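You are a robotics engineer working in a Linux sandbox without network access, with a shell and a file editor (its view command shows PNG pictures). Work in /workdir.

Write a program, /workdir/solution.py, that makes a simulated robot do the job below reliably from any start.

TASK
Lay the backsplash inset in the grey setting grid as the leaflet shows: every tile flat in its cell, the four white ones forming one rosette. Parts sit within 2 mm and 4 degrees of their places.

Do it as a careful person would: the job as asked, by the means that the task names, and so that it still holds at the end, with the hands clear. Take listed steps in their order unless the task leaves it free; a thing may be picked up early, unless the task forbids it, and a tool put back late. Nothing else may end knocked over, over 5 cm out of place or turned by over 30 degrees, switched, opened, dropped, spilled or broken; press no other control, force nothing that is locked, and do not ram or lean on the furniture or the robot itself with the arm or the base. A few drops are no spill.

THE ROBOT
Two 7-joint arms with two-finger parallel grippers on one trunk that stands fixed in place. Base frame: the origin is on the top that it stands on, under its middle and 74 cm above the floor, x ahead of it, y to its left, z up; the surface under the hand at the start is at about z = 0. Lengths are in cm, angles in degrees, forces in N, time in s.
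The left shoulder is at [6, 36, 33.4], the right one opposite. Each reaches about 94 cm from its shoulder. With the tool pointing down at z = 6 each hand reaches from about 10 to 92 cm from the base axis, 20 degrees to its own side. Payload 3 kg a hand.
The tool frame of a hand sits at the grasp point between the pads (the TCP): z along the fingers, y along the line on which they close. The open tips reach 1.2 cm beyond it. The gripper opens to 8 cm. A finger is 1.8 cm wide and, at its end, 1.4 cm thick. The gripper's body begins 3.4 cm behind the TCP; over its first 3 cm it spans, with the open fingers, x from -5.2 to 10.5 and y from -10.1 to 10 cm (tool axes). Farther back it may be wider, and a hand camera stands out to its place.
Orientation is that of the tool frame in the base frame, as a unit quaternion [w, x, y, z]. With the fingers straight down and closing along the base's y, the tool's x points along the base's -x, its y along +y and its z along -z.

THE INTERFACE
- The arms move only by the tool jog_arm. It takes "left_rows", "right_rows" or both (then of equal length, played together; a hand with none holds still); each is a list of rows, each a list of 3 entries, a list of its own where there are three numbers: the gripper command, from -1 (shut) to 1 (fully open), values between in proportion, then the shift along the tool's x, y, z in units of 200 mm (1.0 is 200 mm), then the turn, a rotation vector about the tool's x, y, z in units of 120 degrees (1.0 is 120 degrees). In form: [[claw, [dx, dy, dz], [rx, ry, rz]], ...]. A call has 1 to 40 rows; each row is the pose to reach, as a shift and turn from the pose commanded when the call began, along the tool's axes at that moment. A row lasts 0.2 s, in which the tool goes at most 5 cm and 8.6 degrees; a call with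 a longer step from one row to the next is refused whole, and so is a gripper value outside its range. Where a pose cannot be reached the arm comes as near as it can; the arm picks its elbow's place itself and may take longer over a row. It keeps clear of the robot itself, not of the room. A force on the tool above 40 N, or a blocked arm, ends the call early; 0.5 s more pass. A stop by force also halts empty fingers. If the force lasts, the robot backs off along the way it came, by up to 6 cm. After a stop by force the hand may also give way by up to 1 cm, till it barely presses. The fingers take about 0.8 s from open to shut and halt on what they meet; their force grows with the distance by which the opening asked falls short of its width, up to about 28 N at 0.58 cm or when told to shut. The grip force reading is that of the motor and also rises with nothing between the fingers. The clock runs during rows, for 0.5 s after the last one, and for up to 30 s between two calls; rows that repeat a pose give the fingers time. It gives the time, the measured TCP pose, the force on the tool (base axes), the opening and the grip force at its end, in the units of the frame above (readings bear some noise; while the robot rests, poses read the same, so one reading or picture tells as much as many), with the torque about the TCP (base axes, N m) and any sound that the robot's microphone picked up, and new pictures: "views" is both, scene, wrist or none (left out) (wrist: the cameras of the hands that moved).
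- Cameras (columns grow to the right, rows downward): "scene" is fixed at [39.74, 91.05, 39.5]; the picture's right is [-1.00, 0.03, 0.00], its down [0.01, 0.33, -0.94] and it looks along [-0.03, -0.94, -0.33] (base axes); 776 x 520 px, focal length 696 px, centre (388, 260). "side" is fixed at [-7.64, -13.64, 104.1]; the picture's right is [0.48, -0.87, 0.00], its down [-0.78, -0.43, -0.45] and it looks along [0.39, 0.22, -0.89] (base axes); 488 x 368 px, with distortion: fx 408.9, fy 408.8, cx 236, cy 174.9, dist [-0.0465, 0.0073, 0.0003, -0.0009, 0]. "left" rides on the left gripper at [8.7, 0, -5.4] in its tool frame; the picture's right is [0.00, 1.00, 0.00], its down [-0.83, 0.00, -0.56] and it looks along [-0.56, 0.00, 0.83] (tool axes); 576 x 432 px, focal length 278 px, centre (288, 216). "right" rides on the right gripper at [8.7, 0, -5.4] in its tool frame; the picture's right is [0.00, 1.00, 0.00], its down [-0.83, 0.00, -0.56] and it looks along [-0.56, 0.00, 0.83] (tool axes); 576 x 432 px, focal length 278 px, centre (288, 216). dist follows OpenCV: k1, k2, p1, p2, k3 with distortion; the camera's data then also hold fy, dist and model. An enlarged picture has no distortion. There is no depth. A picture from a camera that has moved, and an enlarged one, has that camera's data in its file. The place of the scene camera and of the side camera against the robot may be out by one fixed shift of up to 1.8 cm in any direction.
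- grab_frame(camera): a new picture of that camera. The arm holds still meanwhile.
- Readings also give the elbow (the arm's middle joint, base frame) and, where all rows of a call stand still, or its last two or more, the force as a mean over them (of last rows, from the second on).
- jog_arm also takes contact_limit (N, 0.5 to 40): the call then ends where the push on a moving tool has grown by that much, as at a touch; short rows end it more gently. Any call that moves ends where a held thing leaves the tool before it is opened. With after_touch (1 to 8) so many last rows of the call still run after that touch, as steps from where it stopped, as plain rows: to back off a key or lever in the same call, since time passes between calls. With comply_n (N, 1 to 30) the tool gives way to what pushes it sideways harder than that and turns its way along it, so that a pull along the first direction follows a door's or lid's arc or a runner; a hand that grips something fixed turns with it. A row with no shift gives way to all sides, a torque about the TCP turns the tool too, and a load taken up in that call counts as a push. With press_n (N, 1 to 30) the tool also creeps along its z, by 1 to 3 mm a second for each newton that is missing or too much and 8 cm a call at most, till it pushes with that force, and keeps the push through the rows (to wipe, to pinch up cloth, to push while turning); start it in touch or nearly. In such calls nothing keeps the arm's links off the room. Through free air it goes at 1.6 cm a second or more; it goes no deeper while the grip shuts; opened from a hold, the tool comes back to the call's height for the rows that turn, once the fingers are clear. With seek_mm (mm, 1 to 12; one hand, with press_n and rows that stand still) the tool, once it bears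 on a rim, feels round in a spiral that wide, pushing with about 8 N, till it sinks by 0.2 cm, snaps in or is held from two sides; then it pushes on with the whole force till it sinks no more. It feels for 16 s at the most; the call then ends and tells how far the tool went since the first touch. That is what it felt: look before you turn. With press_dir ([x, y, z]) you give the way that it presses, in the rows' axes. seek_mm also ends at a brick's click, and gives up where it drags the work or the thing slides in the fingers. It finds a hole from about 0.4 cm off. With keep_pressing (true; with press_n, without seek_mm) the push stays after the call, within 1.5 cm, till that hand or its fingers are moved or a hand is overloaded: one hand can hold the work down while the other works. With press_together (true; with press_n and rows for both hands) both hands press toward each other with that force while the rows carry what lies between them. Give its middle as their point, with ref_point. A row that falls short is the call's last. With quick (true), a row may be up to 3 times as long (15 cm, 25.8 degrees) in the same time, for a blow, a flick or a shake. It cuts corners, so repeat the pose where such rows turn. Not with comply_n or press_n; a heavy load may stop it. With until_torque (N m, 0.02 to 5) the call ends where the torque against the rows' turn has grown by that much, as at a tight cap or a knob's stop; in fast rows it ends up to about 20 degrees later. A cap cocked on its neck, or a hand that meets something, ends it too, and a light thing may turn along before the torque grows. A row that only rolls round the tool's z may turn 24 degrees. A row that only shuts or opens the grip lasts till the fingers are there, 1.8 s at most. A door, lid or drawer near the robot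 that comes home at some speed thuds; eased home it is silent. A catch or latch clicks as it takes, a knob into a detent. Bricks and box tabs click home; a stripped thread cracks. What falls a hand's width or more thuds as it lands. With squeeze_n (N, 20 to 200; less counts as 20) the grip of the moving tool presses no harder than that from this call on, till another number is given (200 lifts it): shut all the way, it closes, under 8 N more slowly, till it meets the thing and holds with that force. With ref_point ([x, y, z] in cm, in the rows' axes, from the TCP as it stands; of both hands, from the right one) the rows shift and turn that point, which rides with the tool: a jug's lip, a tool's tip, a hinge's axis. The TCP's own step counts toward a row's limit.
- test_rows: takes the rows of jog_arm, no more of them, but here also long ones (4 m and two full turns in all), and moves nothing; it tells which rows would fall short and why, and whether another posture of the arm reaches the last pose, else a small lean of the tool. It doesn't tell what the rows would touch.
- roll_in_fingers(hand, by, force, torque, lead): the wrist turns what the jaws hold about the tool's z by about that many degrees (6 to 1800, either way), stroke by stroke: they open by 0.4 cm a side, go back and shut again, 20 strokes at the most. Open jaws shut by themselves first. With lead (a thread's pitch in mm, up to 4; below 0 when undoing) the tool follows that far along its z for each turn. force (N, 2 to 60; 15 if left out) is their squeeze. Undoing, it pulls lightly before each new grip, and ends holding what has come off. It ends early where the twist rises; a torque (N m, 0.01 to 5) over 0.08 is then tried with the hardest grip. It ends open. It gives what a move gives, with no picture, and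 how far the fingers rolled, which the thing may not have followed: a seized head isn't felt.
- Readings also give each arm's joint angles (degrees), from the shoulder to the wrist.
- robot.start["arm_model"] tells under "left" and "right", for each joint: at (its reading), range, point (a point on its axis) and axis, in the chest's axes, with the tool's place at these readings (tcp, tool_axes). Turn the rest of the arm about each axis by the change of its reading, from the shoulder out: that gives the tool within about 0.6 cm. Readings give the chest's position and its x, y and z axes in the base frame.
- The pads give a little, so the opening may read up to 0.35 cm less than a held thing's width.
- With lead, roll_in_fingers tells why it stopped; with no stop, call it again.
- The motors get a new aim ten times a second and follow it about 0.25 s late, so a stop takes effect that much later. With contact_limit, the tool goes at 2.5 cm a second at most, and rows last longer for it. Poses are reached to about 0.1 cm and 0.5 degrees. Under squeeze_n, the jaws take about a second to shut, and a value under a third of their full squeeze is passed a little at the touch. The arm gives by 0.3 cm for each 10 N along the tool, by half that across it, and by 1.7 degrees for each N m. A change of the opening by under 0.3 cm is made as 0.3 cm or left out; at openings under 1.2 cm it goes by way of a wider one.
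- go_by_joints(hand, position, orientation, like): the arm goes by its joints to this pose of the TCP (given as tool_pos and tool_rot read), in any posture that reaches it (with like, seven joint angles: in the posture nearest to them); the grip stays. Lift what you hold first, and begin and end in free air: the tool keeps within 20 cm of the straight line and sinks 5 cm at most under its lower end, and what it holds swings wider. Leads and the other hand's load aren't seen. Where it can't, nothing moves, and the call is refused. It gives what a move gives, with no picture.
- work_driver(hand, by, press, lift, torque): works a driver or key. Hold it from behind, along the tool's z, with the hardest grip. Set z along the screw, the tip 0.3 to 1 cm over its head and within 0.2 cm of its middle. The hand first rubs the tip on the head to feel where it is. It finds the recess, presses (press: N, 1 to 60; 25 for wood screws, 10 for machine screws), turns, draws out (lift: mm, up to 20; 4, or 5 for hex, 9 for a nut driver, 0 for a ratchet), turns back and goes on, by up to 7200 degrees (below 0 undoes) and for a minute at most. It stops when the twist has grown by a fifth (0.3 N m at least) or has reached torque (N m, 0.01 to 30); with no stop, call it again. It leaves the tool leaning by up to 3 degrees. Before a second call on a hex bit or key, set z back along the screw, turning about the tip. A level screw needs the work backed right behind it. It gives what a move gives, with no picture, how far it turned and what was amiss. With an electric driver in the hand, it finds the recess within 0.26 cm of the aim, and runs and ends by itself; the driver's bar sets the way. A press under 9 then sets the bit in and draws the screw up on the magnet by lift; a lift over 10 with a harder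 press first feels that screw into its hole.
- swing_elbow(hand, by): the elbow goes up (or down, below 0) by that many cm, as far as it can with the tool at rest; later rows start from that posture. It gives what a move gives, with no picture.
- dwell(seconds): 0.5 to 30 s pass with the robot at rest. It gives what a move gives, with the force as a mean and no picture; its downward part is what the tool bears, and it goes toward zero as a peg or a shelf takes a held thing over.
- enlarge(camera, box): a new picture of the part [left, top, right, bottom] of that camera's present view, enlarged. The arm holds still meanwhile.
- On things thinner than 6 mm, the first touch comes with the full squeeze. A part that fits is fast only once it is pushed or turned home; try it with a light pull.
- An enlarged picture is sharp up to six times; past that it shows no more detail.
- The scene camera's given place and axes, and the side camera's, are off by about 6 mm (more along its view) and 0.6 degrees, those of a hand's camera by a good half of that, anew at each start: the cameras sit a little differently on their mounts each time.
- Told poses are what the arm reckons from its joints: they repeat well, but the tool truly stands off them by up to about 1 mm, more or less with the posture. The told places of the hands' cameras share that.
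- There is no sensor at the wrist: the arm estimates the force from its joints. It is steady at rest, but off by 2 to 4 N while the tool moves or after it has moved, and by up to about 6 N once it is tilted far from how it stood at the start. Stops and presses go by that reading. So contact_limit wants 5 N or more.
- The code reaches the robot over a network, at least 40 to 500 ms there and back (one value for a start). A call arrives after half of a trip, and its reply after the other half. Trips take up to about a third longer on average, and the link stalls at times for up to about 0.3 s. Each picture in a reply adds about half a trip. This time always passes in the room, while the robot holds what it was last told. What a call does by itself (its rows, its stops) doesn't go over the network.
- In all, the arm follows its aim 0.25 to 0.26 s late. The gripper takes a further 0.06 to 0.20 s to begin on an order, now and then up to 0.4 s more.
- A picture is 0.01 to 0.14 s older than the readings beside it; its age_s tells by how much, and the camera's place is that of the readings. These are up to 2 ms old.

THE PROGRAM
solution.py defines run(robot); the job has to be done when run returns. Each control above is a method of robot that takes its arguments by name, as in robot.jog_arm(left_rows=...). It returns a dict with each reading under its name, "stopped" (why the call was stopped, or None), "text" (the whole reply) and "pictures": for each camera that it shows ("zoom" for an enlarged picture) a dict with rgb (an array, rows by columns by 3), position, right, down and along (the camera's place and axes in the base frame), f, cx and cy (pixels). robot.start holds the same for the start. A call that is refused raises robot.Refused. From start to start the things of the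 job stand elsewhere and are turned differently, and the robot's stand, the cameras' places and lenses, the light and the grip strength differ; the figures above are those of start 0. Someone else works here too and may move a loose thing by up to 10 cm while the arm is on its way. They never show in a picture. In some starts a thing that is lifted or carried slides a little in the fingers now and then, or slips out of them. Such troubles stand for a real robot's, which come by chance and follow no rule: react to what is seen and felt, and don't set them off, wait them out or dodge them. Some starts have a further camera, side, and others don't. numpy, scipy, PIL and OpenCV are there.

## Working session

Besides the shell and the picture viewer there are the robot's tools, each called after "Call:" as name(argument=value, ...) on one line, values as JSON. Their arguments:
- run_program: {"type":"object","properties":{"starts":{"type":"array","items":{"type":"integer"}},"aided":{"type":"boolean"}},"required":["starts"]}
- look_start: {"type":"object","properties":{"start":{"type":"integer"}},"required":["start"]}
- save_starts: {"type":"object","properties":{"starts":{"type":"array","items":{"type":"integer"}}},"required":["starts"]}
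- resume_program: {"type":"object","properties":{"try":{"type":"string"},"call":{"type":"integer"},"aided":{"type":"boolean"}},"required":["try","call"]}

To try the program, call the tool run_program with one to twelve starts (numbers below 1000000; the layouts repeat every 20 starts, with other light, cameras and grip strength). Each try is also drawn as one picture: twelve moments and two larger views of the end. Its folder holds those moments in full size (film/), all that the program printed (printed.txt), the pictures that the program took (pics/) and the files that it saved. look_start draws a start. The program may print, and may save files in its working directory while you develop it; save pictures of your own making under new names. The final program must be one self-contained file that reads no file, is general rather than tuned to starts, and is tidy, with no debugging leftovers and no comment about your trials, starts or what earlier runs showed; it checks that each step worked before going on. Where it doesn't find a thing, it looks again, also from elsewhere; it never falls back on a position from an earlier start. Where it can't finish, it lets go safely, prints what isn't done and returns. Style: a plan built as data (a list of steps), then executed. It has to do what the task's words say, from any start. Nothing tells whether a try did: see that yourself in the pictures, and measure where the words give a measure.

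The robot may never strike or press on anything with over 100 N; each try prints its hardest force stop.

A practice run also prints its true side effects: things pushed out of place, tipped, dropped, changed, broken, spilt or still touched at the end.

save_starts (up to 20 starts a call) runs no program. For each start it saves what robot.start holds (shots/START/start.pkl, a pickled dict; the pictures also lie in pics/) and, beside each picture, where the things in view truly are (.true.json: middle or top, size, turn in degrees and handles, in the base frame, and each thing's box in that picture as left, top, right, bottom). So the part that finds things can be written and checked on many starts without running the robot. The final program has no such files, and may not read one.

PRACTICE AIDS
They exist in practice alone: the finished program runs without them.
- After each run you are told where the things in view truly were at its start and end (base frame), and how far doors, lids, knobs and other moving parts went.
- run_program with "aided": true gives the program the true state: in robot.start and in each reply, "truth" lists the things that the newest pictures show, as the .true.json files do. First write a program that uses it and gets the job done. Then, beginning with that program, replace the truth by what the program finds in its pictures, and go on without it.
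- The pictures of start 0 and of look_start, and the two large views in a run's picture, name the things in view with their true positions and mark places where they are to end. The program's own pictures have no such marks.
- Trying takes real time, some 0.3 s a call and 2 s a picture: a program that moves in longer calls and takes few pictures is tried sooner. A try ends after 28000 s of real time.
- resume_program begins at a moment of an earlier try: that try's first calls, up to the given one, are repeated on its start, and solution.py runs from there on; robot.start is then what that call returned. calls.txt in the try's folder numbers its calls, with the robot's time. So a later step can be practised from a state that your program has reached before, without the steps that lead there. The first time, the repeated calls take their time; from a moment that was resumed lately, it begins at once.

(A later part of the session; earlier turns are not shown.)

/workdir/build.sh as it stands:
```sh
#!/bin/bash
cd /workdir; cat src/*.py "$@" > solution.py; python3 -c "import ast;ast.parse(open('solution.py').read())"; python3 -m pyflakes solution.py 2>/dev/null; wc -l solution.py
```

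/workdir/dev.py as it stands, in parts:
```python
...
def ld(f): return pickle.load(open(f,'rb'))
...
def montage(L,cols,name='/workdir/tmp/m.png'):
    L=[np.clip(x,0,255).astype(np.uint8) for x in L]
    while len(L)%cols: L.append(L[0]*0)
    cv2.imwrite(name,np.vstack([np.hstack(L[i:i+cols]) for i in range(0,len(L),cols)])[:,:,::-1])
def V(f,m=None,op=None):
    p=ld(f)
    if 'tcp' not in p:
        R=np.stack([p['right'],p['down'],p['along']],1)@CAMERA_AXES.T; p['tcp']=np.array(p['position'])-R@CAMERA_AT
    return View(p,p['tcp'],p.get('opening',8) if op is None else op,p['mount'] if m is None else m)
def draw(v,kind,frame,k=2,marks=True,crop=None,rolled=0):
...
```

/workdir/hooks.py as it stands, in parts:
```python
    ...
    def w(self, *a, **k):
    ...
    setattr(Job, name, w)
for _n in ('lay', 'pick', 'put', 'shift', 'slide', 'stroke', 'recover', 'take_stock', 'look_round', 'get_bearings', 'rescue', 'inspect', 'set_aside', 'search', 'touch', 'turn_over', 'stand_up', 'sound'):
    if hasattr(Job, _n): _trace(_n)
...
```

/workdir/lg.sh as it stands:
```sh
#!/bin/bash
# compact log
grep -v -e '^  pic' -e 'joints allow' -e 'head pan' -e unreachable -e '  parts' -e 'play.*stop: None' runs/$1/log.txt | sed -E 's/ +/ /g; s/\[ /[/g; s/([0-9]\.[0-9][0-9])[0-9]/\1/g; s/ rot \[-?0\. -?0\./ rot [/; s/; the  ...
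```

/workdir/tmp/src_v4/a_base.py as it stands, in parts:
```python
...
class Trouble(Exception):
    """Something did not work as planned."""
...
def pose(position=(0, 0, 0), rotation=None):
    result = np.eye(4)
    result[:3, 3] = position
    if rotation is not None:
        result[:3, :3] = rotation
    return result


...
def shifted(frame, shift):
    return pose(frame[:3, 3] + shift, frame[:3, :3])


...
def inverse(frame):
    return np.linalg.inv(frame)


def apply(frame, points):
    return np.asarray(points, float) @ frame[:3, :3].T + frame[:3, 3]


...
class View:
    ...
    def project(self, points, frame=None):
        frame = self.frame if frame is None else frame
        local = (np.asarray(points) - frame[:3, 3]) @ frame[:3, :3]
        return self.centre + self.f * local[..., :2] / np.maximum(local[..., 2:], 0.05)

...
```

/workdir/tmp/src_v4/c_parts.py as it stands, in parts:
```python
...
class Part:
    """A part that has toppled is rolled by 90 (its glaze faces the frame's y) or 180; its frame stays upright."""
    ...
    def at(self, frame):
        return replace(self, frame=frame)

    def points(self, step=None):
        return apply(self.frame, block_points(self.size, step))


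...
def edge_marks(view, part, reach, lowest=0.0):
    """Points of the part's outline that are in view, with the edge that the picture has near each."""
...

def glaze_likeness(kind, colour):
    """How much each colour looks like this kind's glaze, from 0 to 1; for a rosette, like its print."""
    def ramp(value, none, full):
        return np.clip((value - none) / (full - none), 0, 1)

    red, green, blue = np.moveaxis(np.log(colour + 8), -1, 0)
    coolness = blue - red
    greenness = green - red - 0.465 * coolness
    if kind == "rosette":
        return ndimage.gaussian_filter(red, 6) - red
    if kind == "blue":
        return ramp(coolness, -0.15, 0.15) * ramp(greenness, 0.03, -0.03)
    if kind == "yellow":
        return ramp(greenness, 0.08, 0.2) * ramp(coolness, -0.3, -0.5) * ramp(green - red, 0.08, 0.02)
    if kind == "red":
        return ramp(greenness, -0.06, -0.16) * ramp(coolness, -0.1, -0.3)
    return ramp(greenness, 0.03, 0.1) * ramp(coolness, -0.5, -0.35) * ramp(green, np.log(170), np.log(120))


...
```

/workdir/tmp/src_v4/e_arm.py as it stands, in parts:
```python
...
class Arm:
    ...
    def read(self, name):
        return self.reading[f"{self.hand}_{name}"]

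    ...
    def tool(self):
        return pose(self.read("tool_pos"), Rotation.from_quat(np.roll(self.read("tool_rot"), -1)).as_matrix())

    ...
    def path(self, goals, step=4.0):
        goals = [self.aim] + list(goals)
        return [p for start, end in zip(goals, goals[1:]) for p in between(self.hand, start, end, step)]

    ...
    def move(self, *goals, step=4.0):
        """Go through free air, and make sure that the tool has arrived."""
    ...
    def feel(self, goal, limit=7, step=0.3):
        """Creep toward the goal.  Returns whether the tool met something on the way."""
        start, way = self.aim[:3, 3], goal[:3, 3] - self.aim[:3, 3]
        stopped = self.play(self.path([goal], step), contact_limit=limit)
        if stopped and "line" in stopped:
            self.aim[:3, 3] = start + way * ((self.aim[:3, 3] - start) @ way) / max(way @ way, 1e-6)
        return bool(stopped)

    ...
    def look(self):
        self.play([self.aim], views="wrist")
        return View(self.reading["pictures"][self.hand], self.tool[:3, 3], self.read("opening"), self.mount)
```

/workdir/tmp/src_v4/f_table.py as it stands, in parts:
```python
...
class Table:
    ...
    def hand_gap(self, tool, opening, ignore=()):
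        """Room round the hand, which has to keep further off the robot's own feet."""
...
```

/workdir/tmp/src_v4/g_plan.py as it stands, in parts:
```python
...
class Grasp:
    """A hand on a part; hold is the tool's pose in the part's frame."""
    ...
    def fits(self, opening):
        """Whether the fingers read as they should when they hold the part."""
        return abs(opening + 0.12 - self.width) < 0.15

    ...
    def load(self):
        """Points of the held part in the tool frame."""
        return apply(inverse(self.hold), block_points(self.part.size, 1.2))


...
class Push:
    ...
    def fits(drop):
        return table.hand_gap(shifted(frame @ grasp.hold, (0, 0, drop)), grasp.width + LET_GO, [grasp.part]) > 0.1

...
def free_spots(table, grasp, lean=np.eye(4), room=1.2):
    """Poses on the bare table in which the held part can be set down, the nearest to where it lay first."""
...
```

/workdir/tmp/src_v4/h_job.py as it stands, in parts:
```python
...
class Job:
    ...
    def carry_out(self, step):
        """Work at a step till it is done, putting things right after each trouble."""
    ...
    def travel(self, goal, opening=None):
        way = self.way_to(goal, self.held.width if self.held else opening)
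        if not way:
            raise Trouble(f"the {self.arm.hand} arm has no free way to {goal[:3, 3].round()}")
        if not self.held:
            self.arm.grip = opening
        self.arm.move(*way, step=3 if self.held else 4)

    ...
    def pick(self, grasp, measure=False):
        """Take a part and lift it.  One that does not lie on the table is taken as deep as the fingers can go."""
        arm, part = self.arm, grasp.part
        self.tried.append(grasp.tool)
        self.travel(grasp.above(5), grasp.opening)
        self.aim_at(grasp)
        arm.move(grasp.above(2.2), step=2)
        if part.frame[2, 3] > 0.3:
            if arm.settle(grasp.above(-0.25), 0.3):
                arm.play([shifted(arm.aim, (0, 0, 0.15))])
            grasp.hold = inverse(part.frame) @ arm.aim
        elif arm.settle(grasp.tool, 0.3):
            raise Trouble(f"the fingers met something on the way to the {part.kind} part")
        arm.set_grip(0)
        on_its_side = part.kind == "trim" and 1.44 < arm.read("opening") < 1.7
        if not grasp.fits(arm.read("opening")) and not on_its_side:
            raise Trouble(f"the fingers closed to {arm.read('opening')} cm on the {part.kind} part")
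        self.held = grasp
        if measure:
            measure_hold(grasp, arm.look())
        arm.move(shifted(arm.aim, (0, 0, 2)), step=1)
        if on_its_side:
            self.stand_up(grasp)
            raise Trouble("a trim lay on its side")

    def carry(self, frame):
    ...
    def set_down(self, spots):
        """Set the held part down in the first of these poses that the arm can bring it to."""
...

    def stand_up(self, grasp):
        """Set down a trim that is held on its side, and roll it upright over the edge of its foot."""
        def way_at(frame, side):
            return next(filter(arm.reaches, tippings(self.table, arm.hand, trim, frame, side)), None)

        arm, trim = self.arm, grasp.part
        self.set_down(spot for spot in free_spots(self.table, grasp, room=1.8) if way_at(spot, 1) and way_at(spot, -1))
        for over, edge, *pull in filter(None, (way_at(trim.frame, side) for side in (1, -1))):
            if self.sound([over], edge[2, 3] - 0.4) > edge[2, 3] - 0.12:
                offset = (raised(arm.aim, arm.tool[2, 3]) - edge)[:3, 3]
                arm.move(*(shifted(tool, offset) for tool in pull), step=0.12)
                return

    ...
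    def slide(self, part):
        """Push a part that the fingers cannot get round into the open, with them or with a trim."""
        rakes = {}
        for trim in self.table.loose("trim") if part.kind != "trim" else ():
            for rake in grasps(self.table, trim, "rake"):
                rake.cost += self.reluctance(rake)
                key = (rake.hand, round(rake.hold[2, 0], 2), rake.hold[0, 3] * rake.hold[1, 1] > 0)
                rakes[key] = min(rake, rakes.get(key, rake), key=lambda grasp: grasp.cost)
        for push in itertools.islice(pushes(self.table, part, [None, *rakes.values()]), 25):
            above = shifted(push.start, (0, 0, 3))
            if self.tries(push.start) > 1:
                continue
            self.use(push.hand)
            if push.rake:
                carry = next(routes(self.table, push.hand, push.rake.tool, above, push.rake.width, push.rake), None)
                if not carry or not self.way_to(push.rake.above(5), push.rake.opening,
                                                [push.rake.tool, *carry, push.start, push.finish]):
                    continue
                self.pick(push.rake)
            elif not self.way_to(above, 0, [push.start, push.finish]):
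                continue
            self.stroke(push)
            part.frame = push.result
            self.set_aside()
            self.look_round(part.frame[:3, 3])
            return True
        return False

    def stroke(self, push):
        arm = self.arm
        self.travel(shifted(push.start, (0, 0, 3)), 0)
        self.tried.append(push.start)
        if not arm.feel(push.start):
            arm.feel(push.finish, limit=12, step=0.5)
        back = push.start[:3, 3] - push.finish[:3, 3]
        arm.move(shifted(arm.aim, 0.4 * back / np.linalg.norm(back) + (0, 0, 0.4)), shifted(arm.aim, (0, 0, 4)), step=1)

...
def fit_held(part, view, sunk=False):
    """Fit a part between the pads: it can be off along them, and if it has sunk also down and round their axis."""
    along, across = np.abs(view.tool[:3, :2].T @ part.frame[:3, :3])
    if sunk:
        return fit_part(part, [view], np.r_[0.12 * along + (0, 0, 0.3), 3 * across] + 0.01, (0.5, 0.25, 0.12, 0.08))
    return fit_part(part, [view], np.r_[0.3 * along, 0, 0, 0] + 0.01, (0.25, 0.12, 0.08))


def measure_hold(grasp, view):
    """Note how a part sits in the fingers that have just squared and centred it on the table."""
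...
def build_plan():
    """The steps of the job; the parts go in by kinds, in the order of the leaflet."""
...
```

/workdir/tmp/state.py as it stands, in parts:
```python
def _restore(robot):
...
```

View /workdir/tmp/m.png

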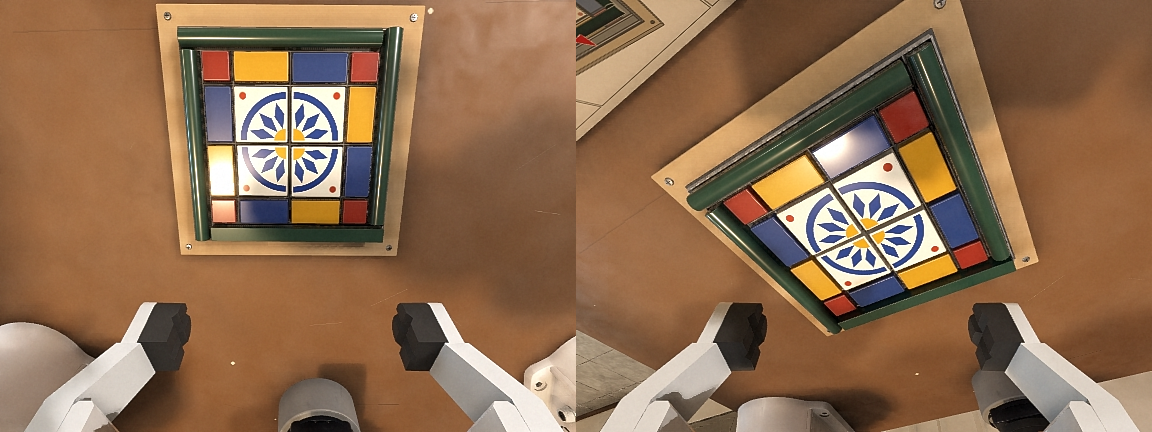

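```bash
cd /workdir && ./lg.sh 032_start27 190 | awk '/lay red 3/{f=1} f' | grep -v '^ astray.*missing {}' | head -42; python3 - <<'E'
import pickle,glob,numpy as np,cv2
fs=sorted(glob.glob('runs/032_start27/v*.pkl'))
ims=[pickle.load(open(fs[i-1],'rb'))['rgb'] for i in (66,67,80,81,77,78)]
cv2.imwrite('tmp/m.png',np.vstack([np.hstack(ims[i:i+2]) for i in (0,2,4)])[:,:,::-1])
E
```

```text
561s lay red 3
561s shift red [17.54 36.58 0. ]
561s slide red [17.54 36.58 0. ]
561s pick right trim [41.29 -22.29 -0.00] yaw 92 hold [4.8 0. 1.52] tilt 0 w 1.4 op 2.7
 fit aim_at trim at [41.34 -22.31 -0.00] d [-0.02 -0.04 0. ] rot [ 0.07] share 0.95
573s stroke right rake True [27.89 42.84 2.81] -> [32.59 29.91 2.81] result [21.98 24.37]
 play t=574.0 _amove goal [27.89 42.84 5.81] at [39.82 -11.35 5.37] F [-0.4, -0.9, -0.5] op 0.0 q [-42, 47, 66, 144, -74, 43, 1] stop: stopped in row 4 (right hand): the held thing left the 
 MISS right goal [27.89 42.84 5.81] by [11.93 -54.19 -0.44] 65.0 deg F [-0.4, -0.9, -0.5] op 0.0 q [-42, 47, 66, 144, -74, 43, 1]
 TROUBLE in stroke: the right arm stopped: stopped in row 4 (right hand): the held thing left the tool
 TROUBLE in slide: the right arm stopped: stopped in row 4 (right hand): the held thing left the tool
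 TROUBLE in lay: the right arm stopped: stopped in row 4 (right hand): the held thing left the tool
574s recover
576s look_round [39.82 -11.35 5.37]
576s search [39.82 -11.35 5.37]
582s lay red 3
582s shift red [17.54 36.58 0. ]
582s slide red [17.54 36.58 0. ]
582s pick right trim [38.61 -21.26 -0.00] yaw 88 hold [4.8 0. 1.52] tilt 0 w 1.4 op 2.7
 fit aim_at trim at [38.68 -21.24 -0. ] d [0.02 -0.06 0.00] rot [ 0.08] share 1.00
595s stroke right rake True [27.89 42.84 2.81] -> [32.59 29.91 2.81] result [21.98 24.37]
612s set_aside
617s put [38.68 -21.24 0.1 ] yaw 88.3 tilt 0.0
624s look_round [21.98 24.37 0. ]
624s search [21.98 24.37 0. ]
633s lay red 3
633s pick right red [22.17 24.28 0. ] yaw 112 hold [0. 0. 1.72] tilt 0 w 2.4 op 3.7
 fit aim_at red at [22.23 24.30 -0. ] d [0.06 -0.00 -0. ] rot [ -0.47] share 0.89
 fit measure_hold red at [22.23 24.28 0. ] d [0. -0.01 0. ] rot [ -0.] share 1.00
 fit check_hold red at [40.75 -2.77 3.77] d [0. -0.00 0. ] rot [ 0.] share 1.00
646s put [40.69 -2.72 2.11] yaw 0.1 tilt 0.0
652s touch red [40.69 -2.72 1.5 ] yaw 0.1 tilt 0.0
652s sound [array([[0.00, -1. , 0. , 40.69], [-1. , -0 3.269999999999996
 play t=657.2 sound goal [40.64 -2.74 3.27 ] at [40.68 -2.77 3.73] F [-1.1, 0.0, 1.1] op 0.0 q [-24, 51, 60, 133, -74, 45, 1] stop: stopped in row 8 (right hand): the force on the tool chang
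 sound gives 3.73
 touch gives 0.01
657s lay trim 0
657s pick right trim [46.32 -23.13 -0.00] yaw 82 hold [0. 0. 1.82] tilt 0 w 1.4 op 2.7
 fit aim_at trim at [46.39 -23.11 -0.00] d [0.02 -0.06 -0. ] rot [ 0.03] share 0.91
 fit measure_hold trim at [46.46 -23.06 0.00] d [0.05 -0. 0.00] rot [ 0.] share 0.50
 fit check_hold trim at [42.91 4.66 3.76] d [-0.00 0. 0.00] rot [ -0.] share 0.62
672s put [42.93 4.67 2.01] yaw 90.1 tilt 0.0
678s touch trim [42.93 4.67 1.5 ] yaw 90.1 tilt 0.0
```

View /workdir/tmp/m.png

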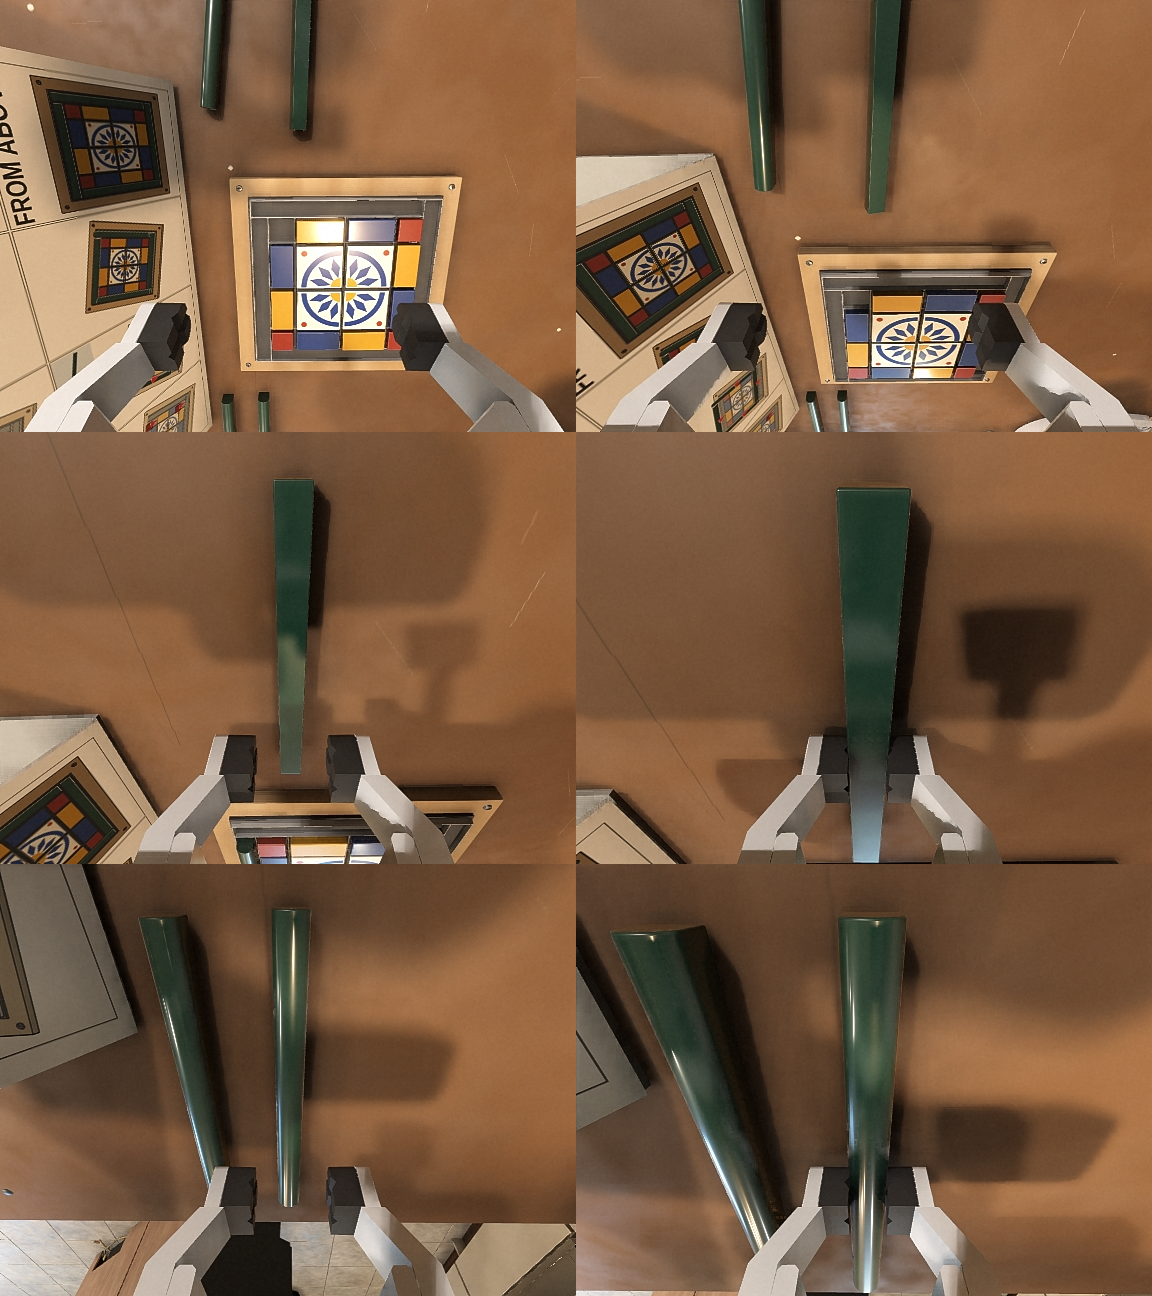

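```bash
cd /workdir && cat > t_foot.py <<'E'
from dev import *
rows=[]
for f in sorted(glob.glob('runs/*/v*_pick.pkl')):
    p=ld(f)
    if not p.get('held') or p['held'][0]!='trim' or 'mount' not in p or np.shape(p['held'][1])!=(4,4): continue
    v=V(f); kind,hold,frame=p['held'][:3]
    g=Grasp(p['hand'],Part('trim',frame),hold,1.4,2.7,0)
    measure_hold(g,v); fr=v.tool@inverse(g.hold); part=Part('trim',fr)
    m=edge_marks(v,part,0.2); pts=apply(fr,m.points)
    # height at which the two long edges are the trim's width apart
    side=m.lengthwise&m.found
    eye=apply(inverse(fr),v.eye)
    rays=np.c_[(m.pixels-v.centre)/v.f,np.ones(len(m.pixels))]@v.frame[:3,:3].T@fr[:3,:3]
    slope=rays[:,1]/-rays[:,2]
    near=m.points[:,0]*np.sign(eye[0])>1.5
    res=[]
    for sel in (side,side&near):
        a,b=(np.median(slope[sel&(s*m.points[:,1]>0)]) for s in (1,-1))
        res.append(eye[2]-1.4/(a-b))
    sh=[fit_held(replace(part,rolled=r),v)[1] for r in (0,180)]
    tl=[t['tilt'] for t in (p.get('truth') or []) if t['name'][:3]=='gre' and np.linalg.norm(t['centre'][:2]-fr[:2,3])<1]
    rows.append((res[0],res[1],*sh,p['opening'],f[5:-9],tl))
rows.sort()
print(len(rows))
for r in rows[:5]+rows[-10:]: print(np.round(r[:5],2),*r[5:])
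a=np.array([r[:4] for r in rows]); print(np.percentile(a,[1,10,50,90,97],axis=0))
E
python3 t_foot.py
```

```text
78
[0.71 0.76 0.55 0.36 1.33] 032_start14/v082 [0]
[0.84 0.97 0.75 0.11 1.33] 022_start30/v081 []
[0.86 0.92 0.8  0.13 1.31] 032_start24/v074 [0]
[0.87 0.88 0.88 0.17 1.3 ] 032_start13/v082 [0]
[0.88 0.89 0.85 0.19 1.31] 022_start30/v098 []
[1.13 1.12 0.74 0.39 1.29] 032_start36/v091 [0]
[1.13 1.13 0.75 0.48 1.33] 032_start28/v083 [1]
[1.13 1.11 1.   0.55 1.35] 022_start22/v111 []
[1.13 1.12 0.76 0.42 1.33] 032_start20/v086 []
[1.14 1.15 0.7  0.45 1.33] 032_start14/v086 [0]
[1.16 1.13 0.91 0.41 1.35] 022_start22/v117 []
[1.16 1.14 0.98 0.53 1.32] 032_start22/v091 []
[1.19 1.17 0.65 0.5  1.33] 022_start20/v085 []
[1.21 1.17 0.56 0.5  1.33] 032_start20/v081 [1]
[1.62 1.62 0.37 0.75 1.36] 032_start27/v081 [180]
[[0.815 0.837 0.426 0.   ]
 [0.899 0.925 0.555 0.099]
 [1.009 1.016 0.762 0.269]
 [1.128 1.122 0.965 0.493]
 [1.182 1.162 0.985 0.574]]
```

```bash
cd /workdir && python3 - <<'E'
p='src/c_parts.py'; s=open(p).read()
s=s.replace('''def glaze_likeness(kind, colour):''','''def foot_up(trim, view):
    """Whether a trim's long edges, seen from close above, are so far apart that they must be those of its foot."""
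    marks, camera = edge_marks(view, trim, 0.2), inverse(trim.frame) @ view.frame
    rays = np.insert(marks.pixels - view.centre, 2, view.f, 1) @ camera[:3, :3].T
    edges = [rays[marks.found & marks.lengthwise & (side * marks.points[:, 1] > 0)] for side in (1, -1)]
    if min(map(len, edges)) < 5:
        return False
    left, right = (np.median(edge[:, 1] / -edge[:, 2]) for edge in edges)
    _, width, height = trim.size
    return camera[2, 3] - width / (left - right) > height - 0.2


def glaze_likeness(kind, colour):''')
open(p,'w').write(s)
p='src/h_job.py'; s=open(p).read()
s=s.replace('''        on_its_side = part.kind == "trim" and 1.44 < arm.read("opening") < 1.7
        if not grasp.fits(arm.read("opening")) and not on_its_side:
            raise Trouble(f"the fingers closed to {arm.read('opening')} cm on the {part.kind} part")
        self.held = grasp
        if measure:
            measure_hold(grasp, arm.look())
        arm.move(shifted(arm.aim, (0, 0, 2)), step=1)
        if on_its_side:
            self.stand_up(grasp)
            raise Trouble("a trim lay on its side")
''','''        righting = self.stand_up if part.kind == "trim" and 1.44 < arm.read("opening") < 1.7 else None
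        if not grasp.fits(arm.read("opening")) and not righting:
            raise Trouble(f"the fingers closed to {arm.read('opening')} cm on the {part.kind} part")
        self.held = grasp
        if measure and not righting:
            view = arm.look()
            measure_hold(grasp, view)
            if part.kind == "trim" and foot_up(part.at(view.tool @ inverse(grasp.hold)), view):
                righting = self.tip_over
        arm.move(shifted(arm.aim, (0, 0, 2)), step=1)
        if righting:
            righting(grasp)
            raise Trouble("a trim had toppled")
''')
s=s.replace('''    def stand_up(self, grasp):''','''    def tip_over(self, grasp):
        """Set down a trim that is held foot up, and nudge it over onto its side."""
        self.set_down(free_spots(self.table, grasp, room=3.5))
        self.stroke(*(grasp.part.frame @ pose((0, across, 0.5)) @ grasp.hold for across in (-2.6, -1.2)))

    def stand_up(self, grasp):''')
s=s.replace('''            self.stroke(push)
''','''            self.stroke(push.start, push.finish)
''')
s=s.replace('''    def stroke(self, push):
        arm = self.arm
        self.travel(shifted(push.start, (0, 0, 3)), 0)
        self.tried.append(push.start)
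        if not arm.feel(push.start):
            arm.feel(push.finish, limit=12, step=0.5)
        back = push.start[:3, 3] - push.finish[:3, 3]
''','''    def stroke(self, start, finish):
        """Come down at the start, push on to the finish and lift off."""
        arm = self.arm
        self.travel(shifted(start, (0, 0, 3)), 0)
        self.tried.append(start)
        if not arm.feel(start):
            arm.feel(finish, limit=12, step=0.5)
        back = start[:3, 3] - finish[:3, 3]
''')
open(p,'w').write(s)
E
sed -i "s/'turn_over', 'stand_up', 'sound'/'turn_over', 'stand_up', 'sound', 'tip_over'/" hooks.py
cat mkstate.py; python3 - <<'E'
import pickle
for n in ('v079_carry_in','v080_aim_at'):
    d=pickle.load(open(f'/workdir/runs/032_start27/{n}.pkl','rb')); print(d['t'],d['hand'],d['step'])
E
grep -n 'lay trim' runs/032_start27/log.txt
```

```text
# mkstate.py run picno -> tmp/state.py ; prints the call number
import sys,glob,pickle,numpy as np
run,n=sys.argv[1],int(sys.argv[2])
fs=sorted(glob.glob(f'runs/{run}/v*.pkl')); P=[pickle.load(open(f,'rb')) for f in fs]
p=P[n-1]; arms=p.get('arms') or {q['hand']:(q['mount'],q['grid']) for q in P[:n] if q['grid'] is not None}
if len(arms)<2: arms={q['hand']:(q['mount'],q['grid']) for q in P if q['grid'] is not None}
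A=lambda x:f'np.array({np.round(x,6).tolist()})'
s='''
def _restore(robot):
    robot.start = robot.dwell(seconds=0.5); job = Job(robot)
'''
for h,(m,g) in arms.items(): s+=f"    job.arms['{h}'].mount, job.arms['{h}'].grid = {A(m)}, {A(g)}\n"
s+=f"    job.arm = job.arms['{p['hand']}']; job.table.grid = job.arm.grid; job.table.leaflet = {A(p['leaflet'])}\n"
for k,f,l,*r in p['parts']: s+=f"    job.table.parts.append(Part('{k}', {A(f)}, {l}, {(r+[0])[0]}))\n"
s+="    return job\n"
open('tmp/state.py','w').write(s)
print(fs[n-1],p['step'],p.get('t'))
if 't' in p: print([l for l in open(f'runs/{run}/calls.txt') if abs(float(l.split()[1])-p['t'])<0.35])
697.3 right ('trim', 1)
712.9 right ('trim', 2)
399:657s lay trim 0
418:683s lay trim 1
437:708s lay trim 2
456:734s lay trim 3
492:762s lay trim 0
493:762s lay trim 1
494:762s lay trim 2
495:762s lay trim 3
```

```bash
cd /workdir && python3 mkstate.py 032_start27 80 && cat > exp8.py <<'E'

def run(robot):
    job = _restore(robot)
    for step in build_plan()[4:]:
        if not job.carry_out(step): print('failed', step.name); break
    r = robot.grab_frame(camera='scene')
    print([(t['name'][:3], t['centre'], t['tilt']) for t in r.get('truth', []) if t['tilt'] > 1 or t['name'][:3] == 'gre'])
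E
./build.sh hooks.py tmp/state.py exp8.py; python3 - <<'E'
exec(open('/workdir/dev.py').read())
n=0
for f in sorted(glob.glob('/workdir/runs/*/v*_pick.pkl')):
    p=ld(f)
    if not p.get('held') or p['held'][0]!='trim' or 'mount' not in p: continue
    v=V(f); kind,hold,frame=p['held'][:3]; g=Grasp(p['hand'],Part('trim',frame),hold,1.4,2.7,0); measure_hold(g,v); n+=1
    if foot_up(g.part.at(v.tool@inverse(g.hold)),v): print(f)
print(n)
E
```

```text
runs/032_start27/v080_aim_at.pkl ('trim', 2) 712.9
['520 712.9 s jog_arm\n']
1856 solution.py
/workdir/runs/032_start27/v081_pick.pkl
78
```

Call:
resume_program(try="032_start27", call=520, aided=true)

```text
start 27: the program ran to its end; ended at 1448 s after 552 calls; force stops 0; side effects: none; picture: runs/033_start27/film.png
truly, at the start (base frame, cm): rosette tile middle [19.7, 19.6, 0.5], turned 9.0 degrees; blue border tile middle [17.9, -9.5, 0.5], turned 27.0 degrees; yellow border tile middle [25.6, -13.9, 0.5], turned -8.0 degrees; red corner tile middle [17.6, 36.6, 0.5], turned -63.0 degrees; green pencil trim middle [43.3, 28.6, 0.8], turned -90.0 degrees; rosette tile middle [21.1, 28.9, 0.5], turned -75.0 degrees; blue border tile middle [23.0, -21.2, 0.5], turned 21.0 degrees; yellow border tile middle [37.0, -35.0, 0.5], turned 8.0 degrees; red corner tile middle [22.1, 37.5, 0.5], turned -91.0 degrees; green pencil trim middle [48.0, 28.8, 0.8], turned -90.0 degrees; rosette tile middle [30.4, 22.0, 0.5], turned -166.0 degrees; blue border tile middle [34.5, -17.7, 0.5], turned -21.0 degrees; yellow border tile middle [34.3, -13.0, 0.5], turned 1.0 degrees; red corner tile middle [27.4, 33.8, 0.5], turned -90.0 degrees; green pencil trim middle [41.4, -22.3, 0.8], turned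 -88.0 degrees; rosette tile middle [37.3, 30.0, 0.5], turned -113.0 degrees
truly, at the end (base frame, cm): rosette tile middle [36.7, 6.4, 2.0], turned 90.0 degrees; blue border tile middle [31.6, -2.8, 2.0], turned 0.0 degrees; yellow border tile middle [31.6, 10.3, 2.0], turned 1.0 degrees; red corner tile middle [40.8, -2.7, 2.0], turned -90.0 degrees; green pencil trim middle [33.3, 12.6, 2.3], turned 0.0 degrees; rosette tile middle [36.8, 1.3, 2.0], turned 0.0 degrees; blue border tile middle [27.6, 6.3, 2.0], turned -90.0 degrees; yellow border tile middle [36.8, -2.7, 2.0], turned 0.0 degrees; red corner tile middle [27.7, -2.7, 2.0], turned 180.0 degrees; green pencil trim middle [25.4, 3.0, 2.3], turned -90.0 degrees; rosette tile middle [31.7, 6.4, 2.0], turned -180.0 degrees; blue border tile middle [40.7, 1.2, 2.0], turned 90.0 degrees; yellow border tile middle [27.6, 1.2, 2.0], turned 90.0 degrees; red corner tile middle [27.7, 10.3, 2.0], turned -90.0 degrees; green pencil trim middle [33.2, -20.9, 0.8], turned -90.0 degrees; rosette tile middle [31.6, 1.2, 2.0], turned -90.0 degrees
While trying to lay trim 3: there is no free place to set the part down.
While trying to lay trim 4: there is no free place to set the part down.
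While trying to lay trim 4: there is no free place to set the part down.
While trying to lay trim 4: there is no free place to set the part down.
While trying to lay trim 4: there is no free place to set the part down.
While trying to lay trim 4: there is no free place to set the part down.
While trying to lay trim 4: there is no free place to set the part down.
While trying to lay trim 4: there is no free place to set the part down.
While trying to lay trim 4: there is no free place to set the part down.
While trying to lay trim 4: there is no free place to set the part down.
While trying to lay trim 4: there is no free place to set the part down.
While trying to lay trim 4: there is no free place to set the part down.
While trying to lay trim 4: there is no free place to set the part down.
While trying to lay trim 4: there is no free place to set the part down.
While trying to lay trim 4: there is no free place to set the part down.
While trying to lay trim 4: there is no free place to set the part down.
While trying to lay trim 4: there is no free place to set the part down.
While trying to lay trim 4: the left arm stopped: stopped in row 2 (left hand): the held thing left the tool; the commanded pose is now the measured one.
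failed lay trim 4
[('gre', [33.3, 12.6, 2.3], 0), ('gre', [25.4, 3.0, 2.3], 0), ('gre', [33.2, -20.9, 0.8], 180)]
```

```bash
cd /workdir && python3 - <<'E'
p='src/h_job.py'; s=open(p).read()
s=s.replace('''        self.set_down(free_spots(self.table, grasp, room=3.5))
        self.stroke(*(grasp.part.frame @ pose((0, across, 0.5)) @ grasp.hold for across in (-2.6, -1.2)))
''','''        start, finish = (pose((0, across, 0.5)) @ grasp.hold for across in (-2.6, -1.2))
        self.set_down(spot for spot in free_spots(self.table, grasp, room=2.5)
                      if self.table.hand_gap(spot @ start, 0, [grasp.part]) > 0.3)
        self.stroke(grasp.part.frame @ start, grasp.part.frame @ finish)
''')
open(p,'w').write(s)
E
./build.sh hooks.py tmp/state.py exp8.py
```

```text
1858 solution.py
```

Call:
resume_program(try="032_start27", call=520, aided=true)

```text
start 27: the program ran to its end; ended at 905 s after 143 calls; force stops 0; side effects: none; picture: runs/034_start27/film.png
truly, at the start (base frame, cm): rosette tile middle [19.7, 19.6, 0.5], turned 9.0 degrees; blue border tile middle [17.9, -9.5, 0.5], turned 27.0 degrees; yellow border tile middle [25.6, -13.9, 0.5], turned -8.0 degrees; red corner tile middle [17.6, 36.6, 0.5], turned -63.0 degrees; green pencil trim middle [43.3, 28.6, 0.8], turned -90.0 degrees; rosette tile middle [21.1, 28.9, 0.5], turned -75.0 degrees; blue border tile middle [23.0, -21.2, 0.5], turned 21.0 degrees; yellow border tile middle [37.0, -35.0, 0.5], turned 8.0 degrees; red corner tile middle [22.1, 37.5, 0.5], turned -91.0 degrees; green pencil trim middle [48.0, 28.8, 0.8], turned -90.0 degrees; rosette tile middle [30.4, 22.0, 0.5], turned -166.0 degrees; blue border tile middle [34.5, -17.7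, 0.5], turned -21.0 degrees; yellow border tile middle [34.3, -13.0, 0.5], turned 1.0 degrees; red corner tile middle [27.4, 33.8, 0.5], turned -90.0 degrees; green pencil trim middle [41.4, -22.3, 0.8], turned -88.0 degrees; rosette tile middle [37.3, 30.0, 0.5], turned -113.0 degrees
truly, at the end (base frame, cm): rosette tile middle [36.7, 6.4, 2.0], turned 90.0 degrees; blue border tile middle [31.6, -2.8, 2.0], turned 0.0 degrees; yellow border tile middle [31.6, 10.3, 2.0], turned 1.0 degrees; red corner tile middle [40.8, -2.7, 2.0], turned -90.0 degrees; green pencil trim middle [33.3, 12.6, 2.3], turned 0.0 degrees; rosette tile middle [36.8, 1.3, 2.0], turned 0.0 degrees; blue border tile middle [27.6, 6.3, 2.0], turned -90.0 degrees; yellow border tile middle [36.8, -2.7, 2.0], turned 0.0 degrees; red corner tile middle [27.7, -2.7, 2.0], turned 180.0 degrees; green pencil trim middle [35.1, -5.0, 2.3], turned 0.0 degrees; rosette tile middle [31.7, 6.4, 2.0], turned -180.0 degrees; blue border tile middle [40.7, 1.2, 2.0], turned 90.0 degrees; yellow border tile middle [27.6, 1.2, 2.0], turned 90.0 degrees; red corner tile middle [27.7, 10.3, 2.0], turned -90.0 degrees; green pencil trim middle [25.5, 3.0, 2.3], turned -90.0 degrees; rosette tile middle [31.6, 1.2, 2.0], turned -90.0 degrees
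While trying to lay trim 3: a trim had toppled.
While trying to lay trim 3: a trim had toppled.
While trying to lay trim 3: the trim part does not lie flat in its cell.
[('gre', [33.3, 12.6, 2.3], 0), ('gre', [35.1, -5.0, 2.3], 0), ('gre', [25.5, 3.0, 2.3], 0)]
```

```bash
cd /workdir && ./lg.sh 034_start27 170 | grep -v '^ astray.*missing {}\|look_round\|s search\|sound \[' | head -52; grep -h -B14 -A12 'TROUBLE in confirm\|TROUBLE in lay: the .* lie flat' /dev/null; for r in 032_start20 032_start22 032_start26; do echo == $r; ./lg.sh $r 170 | grep -v 'sound' | grep -B9 -A9 'lie flat' | grep -v 'look_round\|s search\|recover'; done
```

```text
714s lay rosette 0
714s lay rosette 1
714s lay rosette 2
714s lay rosette 3
714s lay blue 0
714s lay blue 1
714s lay blue 2
714s lay blue 3
714s lay yellow 0
714s lay yellow 1
714s lay yellow 2
714s lay yellow 3
714s lay red 0
714s lay red 1
714s lay red 2
714s lay red 3
714s lay trim 0
714s lay trim 1
714s lay trim 2
714s pick right trim [38.68 -21.24 0. ] yaw 88 hold [0. 0. 1.82] tilt 0 w 1.4 op 2.7
 fit aim_at trim at [38.64 -21.11 0. ] d [0.12 0.04 0. ] rot [ 0.13] share 0.80
 fit measure_hold trim at [38.65 -21.07 0.00] d [0.03 -0. 0.00] rot [ -0.] share 0.18
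723s tip_over right trim [38.64 -21.11 0. ] yaw 88 hold [0.02 0.00 1.82 ] tilt 0 w 1.4 op 2.7
724s put [38.64 -21.11 0.1 ] yaw 88.4 tilt 0.0
731s stroke [41.23 -21.16 2.32 ] yaw -91.6 tilt 179.8 [39.83 -21.12 2.32 ] yaw -91.6 tilt 179.8
 TROUBLE in pick: a trim had toppled
 TROUBLE in lay: a trim had toppled
738s recover
751s lay trim 2
751s pick right trim [36.60 -21.09 0.00] yaw 89 hold [0. 0. 1.82] tilt 0 w 1.4 op 2.7
 fit aim_at trim at [36.71 -21.07 0.01 ] d [0.02 -0.11 0. ] rot [ -0.21] share 0.50
764s stand_up right trim [36.71 -21.07 0.01 ] yaw 88 hold [0. 0. 1.82] tilt 0 w 1.4 op 2.7
767s put [37. -21. 0.1] yaw 45.0 tilt 0.0
 play t=780.8 sound goal [35.89 -19.99 2.01] at [35.91 -20.03 2.41] F [-0.4, 0.7, 0.5] op 0.0 q [-43, 42, 65, 156, -102, 58, -24] stop: stopped in row 8 (right hand): the
 sound gives 2.41
 TROUBLE in pick: a trim had toppled
 TROUBLE in lay: a trim had toppled
788s recover
798s lay trim 2
798s pick right trim [36.46 -20.59 0.00] yaw 45 hold [0. 0. 1.82] tilt 0 w 1.4 op 2.7
 fit aim_at trim at [36.53 -20.49 0.00] d [0.11 0.02 -0. ] rot [ -0.02] share 0.50
 fit measure_hold trim at [36.59 -20.49 0. ] d [0.04 0.00 0. ] rot [ 0.] share 0.88
 fit check_hold trim at [25.35 2.79 3.78] d [-0.05 -0.00 0.00] rot [ -0.] share 0.75
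815s put [25.38 2.90 2.01] yaw 90.1 tilt 0.0
821s touch trim [25.38 2.90 1.5 ] yaw 90.1 tilt 0.0
 play t=826.0 sound goal [25.39 2.92 3.87 ] at [25.41 2.88 4.57] F [-1.4, 0.7, 2.5] op 0.0 q [-18, 62, 71, 141, -86, 57, 26] stop: stopped in row 7 (right hand): the forc
 sound gives 4.57
 touch gives 0.25
 TROUBLE in lay: the trim part does not lie flat in its cell
826s recover
839s lay trim 2
839s rescue trim [25.27 2.74 1.68]
== 032_start20
 astray [] missing {}
856s lay trim 3
856s pick left trim [38.85 -19.32 -0.01] yaw -90 hold [0. 0. 1.82] tilt 0 w 1.4 op 2.7
 fit aim_at trim at [38.80 -19.39 -0.01] d [-0.06 0.05 0. ] rot [ -0.09] share 0.50
 fit measure_hold trim at [38.77 -19.43 0. ] d [-0.04 0.00 0. ] rot [ 0.00] share 0.76
 fit check_hold trim at [35.08 -5.08 3.76] d [0.10 0.00 0. ] rot [ 0.00] share 0.84
873s put [34.97 -5.06 2.01] yaw -0.0 tilt 0.0
880s touch trim [34.97 -5.06 1.5 ] yaw -0.0 tilt 0.0
 touch gives 0.26
 TROUBLE in lay: the trim part does not lie flat in its cell
 astray [('tri', [35.3, -5.0, 1.8], -2, 5, 0)] missing {}
900s lay trim 3
900s rescue trim [35.27 -5.00 1.75]
900s touch trim [35.27 -5.00 1.75] yaw -2.2 tilt 4.8
 touch gives 0.25
918s touch trim [34.97 -5.06 1.5 ] yaw -0.0 tilt 0.0
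== 032_start22
512s put [25. -27. 0.1] yaw 135.0 tilt 0.0
520s lay yellow 3
520s pick left yellow [25. -27. 0.] yaw -135 hold [0. 0. 1.72] tilt 0 w 4.8 op 6.1
 fit aim_at yellow at [25.01 -26.93 0. ] d [0.03 -0.06 0. ] rot [ 0.48] share 0.61
 fit measure_hold yellow at [24.96 -26.92 0.00] d [-0. 0.03 0.00] rot [ -0.] share 0.93
 fit check_hold yellow at [36.66 -2.78 3.78] d [-0. -0.00 0. ] rot [ -0.] share 1.00
535s put [36.72 -2.75 2.11] yaw 179.9 tilt 0.0
542s touch yellow [36.72 -2.75 1.5 ] yaw 179.9 tilt 0.0
 touch gives 0.41
 TROUBLE in lay: the yellow part does not lie flat in its cell
 astray [('yel', [36.8, -2.8, 2.0], 1, 6, 0)] missing {}
562s lay yellow 3
562s rescue yellow [36.82 -2.84 1.97]
562s touch yellow [36.82 -2.84 1.97] yaw 1.0 tilt 6.0
 touch gives 0.49
578s touch yellow [36.72 -2.75 1.5 ] yaw -0.1 tilt 0.0
== 032_start26
995s put [45. 27. 0.1] yaw 90.0 tilt 0.0
1003s lay trim 3
1003s pick left trim [45. 27. 0.] yaw -90 hold [0. 0. 1.82] tilt 0 w 1.4 op 2.7
 fit aim_at trim at [44.97 26.90 -0. ] d [-0.09 0.02 -0. ] rot [ -0.10] share 0.50
 fit measure_hold trim at [45.08 26.87 0.00] d [-0.03 -0.00 0.00] rot [ -0.] share 0.90
 fit check_hold trim at [35.15 -4.98 3.79] d [0.11 -0.00 0.00] rot [ -0.] share 0.50
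1018s put [35.08 -5.00 2.01] yaw -0.0 tilt 0.0
1025s touch trim [35.08 -5.00 1.5 ] yaw -0.0 tilt 0.0
 touch gives 0.28
 TROUBLE in lay: the trim part does not lie flat in its cell
 astray [('tri', [35.3, -5.1, 1.6], 0, 1, 0)] missing {}
1047s lay trim 3
1047s rescue trim [35.30 -5.08 1.60]
1047s touch trim [35.30 -5.08 1.60] yaw -0.1 tilt 0.8
 touch gives 0.28
1065s touch trim [35.08 -5.00 1.5 ] yaw -0.0 tilt 0.0
```

```bash
cd /workdir && cat > t_along.py <<'E'
from dev import *
R=[]
for f in sorted(glob.glob('runs/03*/v*_pick.pkl')):
    p=ld(f)
    if not p.get('held') or p['held'][0]!='trim' or not p.get('truth'): continue
    n=int(os.path.basename(f)[1:4]); f2=glob.glob(os.path.dirname(f)+f'/v{n+1:03d}_carry_in.pkl')
    if not f2: continue
    q=ld(f2[0]); v=V(f); w=V(f2[0]); kind,hold,frame=p['held'][:3]
    g=Grasp(p['hand'],Part('trim',frame),hold,1.4,2.7,0); measure_hold(g,v); a=v.tool@inverse(g.hold)
    e=w.tool@inverse(g.hold); b,sb=fit_held(g.part.at(e),w)
    sg=np.sign(apply(inverse(a),v.eye)[0])
    def tr(pp,fr):
        t=[t['centre'] for t in pp['truth'] if t['name'][:3]=='gre' and np.linalg.norm(t['centre'][:2]-fr[:2,3])<1]
        return apply(inverse(fr),t[0])[0]*sg if t else np.nan
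    # grid aim error along this trim
    ge=(q['grid'][:2,3]-(34.2,3.8))@e[:2,0]*sg
    R.append((f[5:-9],tr(p,a),tr(q,e),(inverse(e)@b)[0,3]*sg,ge,sb,(inverse(frame)@a)[0,3]*sg))
for r in R:
    if abs(r[3])>0.06 or abs(r[1])>0.1: print(r[0],np.round(r[1:],2))
A=np.array([r[1:] for r in R]); print(len(A),'mean',np.nanmean(A,0),'std',np.nanstd(A,0))
ok=~np.isnan(A[:,1]); print('err hold at cell',np.mean(A[ok,1]-A[ok,4]),np.std(A[ok,1]-A[ok,4]),' with 2nd look',np.mean(A[ok,1]-A[ok,4]-A[ok,2]),np.std(A[ok,1]-A[ok,4]-A[ok,2]),' half',np.std(A[ok,1]-A[ok,4]-A[ok,2]/2))
E
python3 t_along.py
```

```text
032_start11/v077 [ 0.13  0.12  0.01 -0.06  0.65  0.02]
032_start11/v086 [ 0.19  0.11  0.01  0.05  0.63 -0.19]
032_start13/v076 [  nan   nan  0.06 -0.03  0.81  0.  ]
032_start13/v079 [ 0.15  0.12 -0.   -0.05  0.75 -0.08]
032_start13/v082 [ 0.09  0.07  0.06 -0.03  0.84  0.03]
032_start13/v085 [ 0.08  0.06  0.06 -0.03  0.71 -0.05]
032_start14/v079 [  nan   nan  0.06 -0.02  0.58 -0.02]
032_start17/v079 [-0.04  0.03  0.07  0.04  0.93  0.01]
032_start17/v085 [  nan   nan  0.12 -0.03  0.65 -0.04]
032_start17/v088 [ 0.17  0.11  0.11  0.    0.48 -0.04]
032_start20/v075 [ 0.04  0.09  0.11 -0.04  0.97  0.03]
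032_start20/v081 [ 0.24  0.19  0.11 -0.08  0.77  0.02]
032_start20/v086 [  nan   nan  0.11 -0.1   0.84 -0.04]
032_start22/v080 [ 0.06  0.05  0.11 -0.    0.5   0.03]
032_start22/v091 [  nan   nan  0.07 -0.04  0.81 -0.04]
032_start24/v071 [ 0.12  0.14  0.   -0.15  0.87  0.  ]
032_start24/v074 [ 0.12  0.12  0.   -0.03  0.62  0.  ]
032_start24/v077 [ 0.1   0.11  0.07 -0.03  0.74 -0.02]
032_start24/v081 [  nan   nan  0.07 -0.02  0.99 -0.02]
032_start26/v088 [  nan   nan  0.14 -0.03  0.72 -0.11]
032_start26/v092 [ 0.12  0.06  0.11  0.01  0.5  -0.03]
032_start27/v084 [ 0.13  0.18  0.11 -0.04  0.85 -0.03]
032_start36/v078 [  nan   nan  0.07 -0.04  0.84 -0.  ]
034_start27/v010 [ 0.14  0.15  0.06  0.01  0.75 -0.04]
034_start27/v016 [ 0.14  0.08  0.01 -0.04  0.73 -0.07]
50 mean [ 0.065  0.063  0.04  -0.018  0.713 -0.019] std [0.069 0.066 0.042 0.037 0.155 0.038]
err hold at cell -0.6397197103141838 0.160299266732212  with 2nd look -0.6738350337605146 0.16579639880674701  half 0.16187493485501428
```

```bash
cd /workdir && cat > t_end.py <<'E'
from dev import *
L=[]
for n in ['032_start20/v081','032_start11/v086','032_start17/v088','032_start27/v084','032_start13/v079','032_start17/v079']:
    f=glob.glob(f'runs/{n}_pick.pkl')[0]; p=ld(f); v=V(f); kind,hold,frame=p['held'][:3]
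    g=Grasp(p['hand'],Part('trim',frame),hold,1.4,2.7,0); measure_hold(g,v)
    w=V(glob.glob(f'runs/{n[:-3]}{int(n[-3:])+1:03d}_carry_in.pkl')[0])
    for u in (v,w):
        a=u.tool@inverse(g.hold); sg=np.sign(apply(inverse(a),u.eye)[0]); k=5
        img=draw(u,'trim',a,k)
        for end,(h,wd) in ((sg,(110,200)),):
            c=(u.project(apply(a,(8.6*end,0,1.6)))*k).astype(int); L.append(img[c[1]-h:c[1]+h,c[0]-wd:c[0]+wd])
montage(L,4)
E
python3 t_end.py
```

```text
(no output)
```

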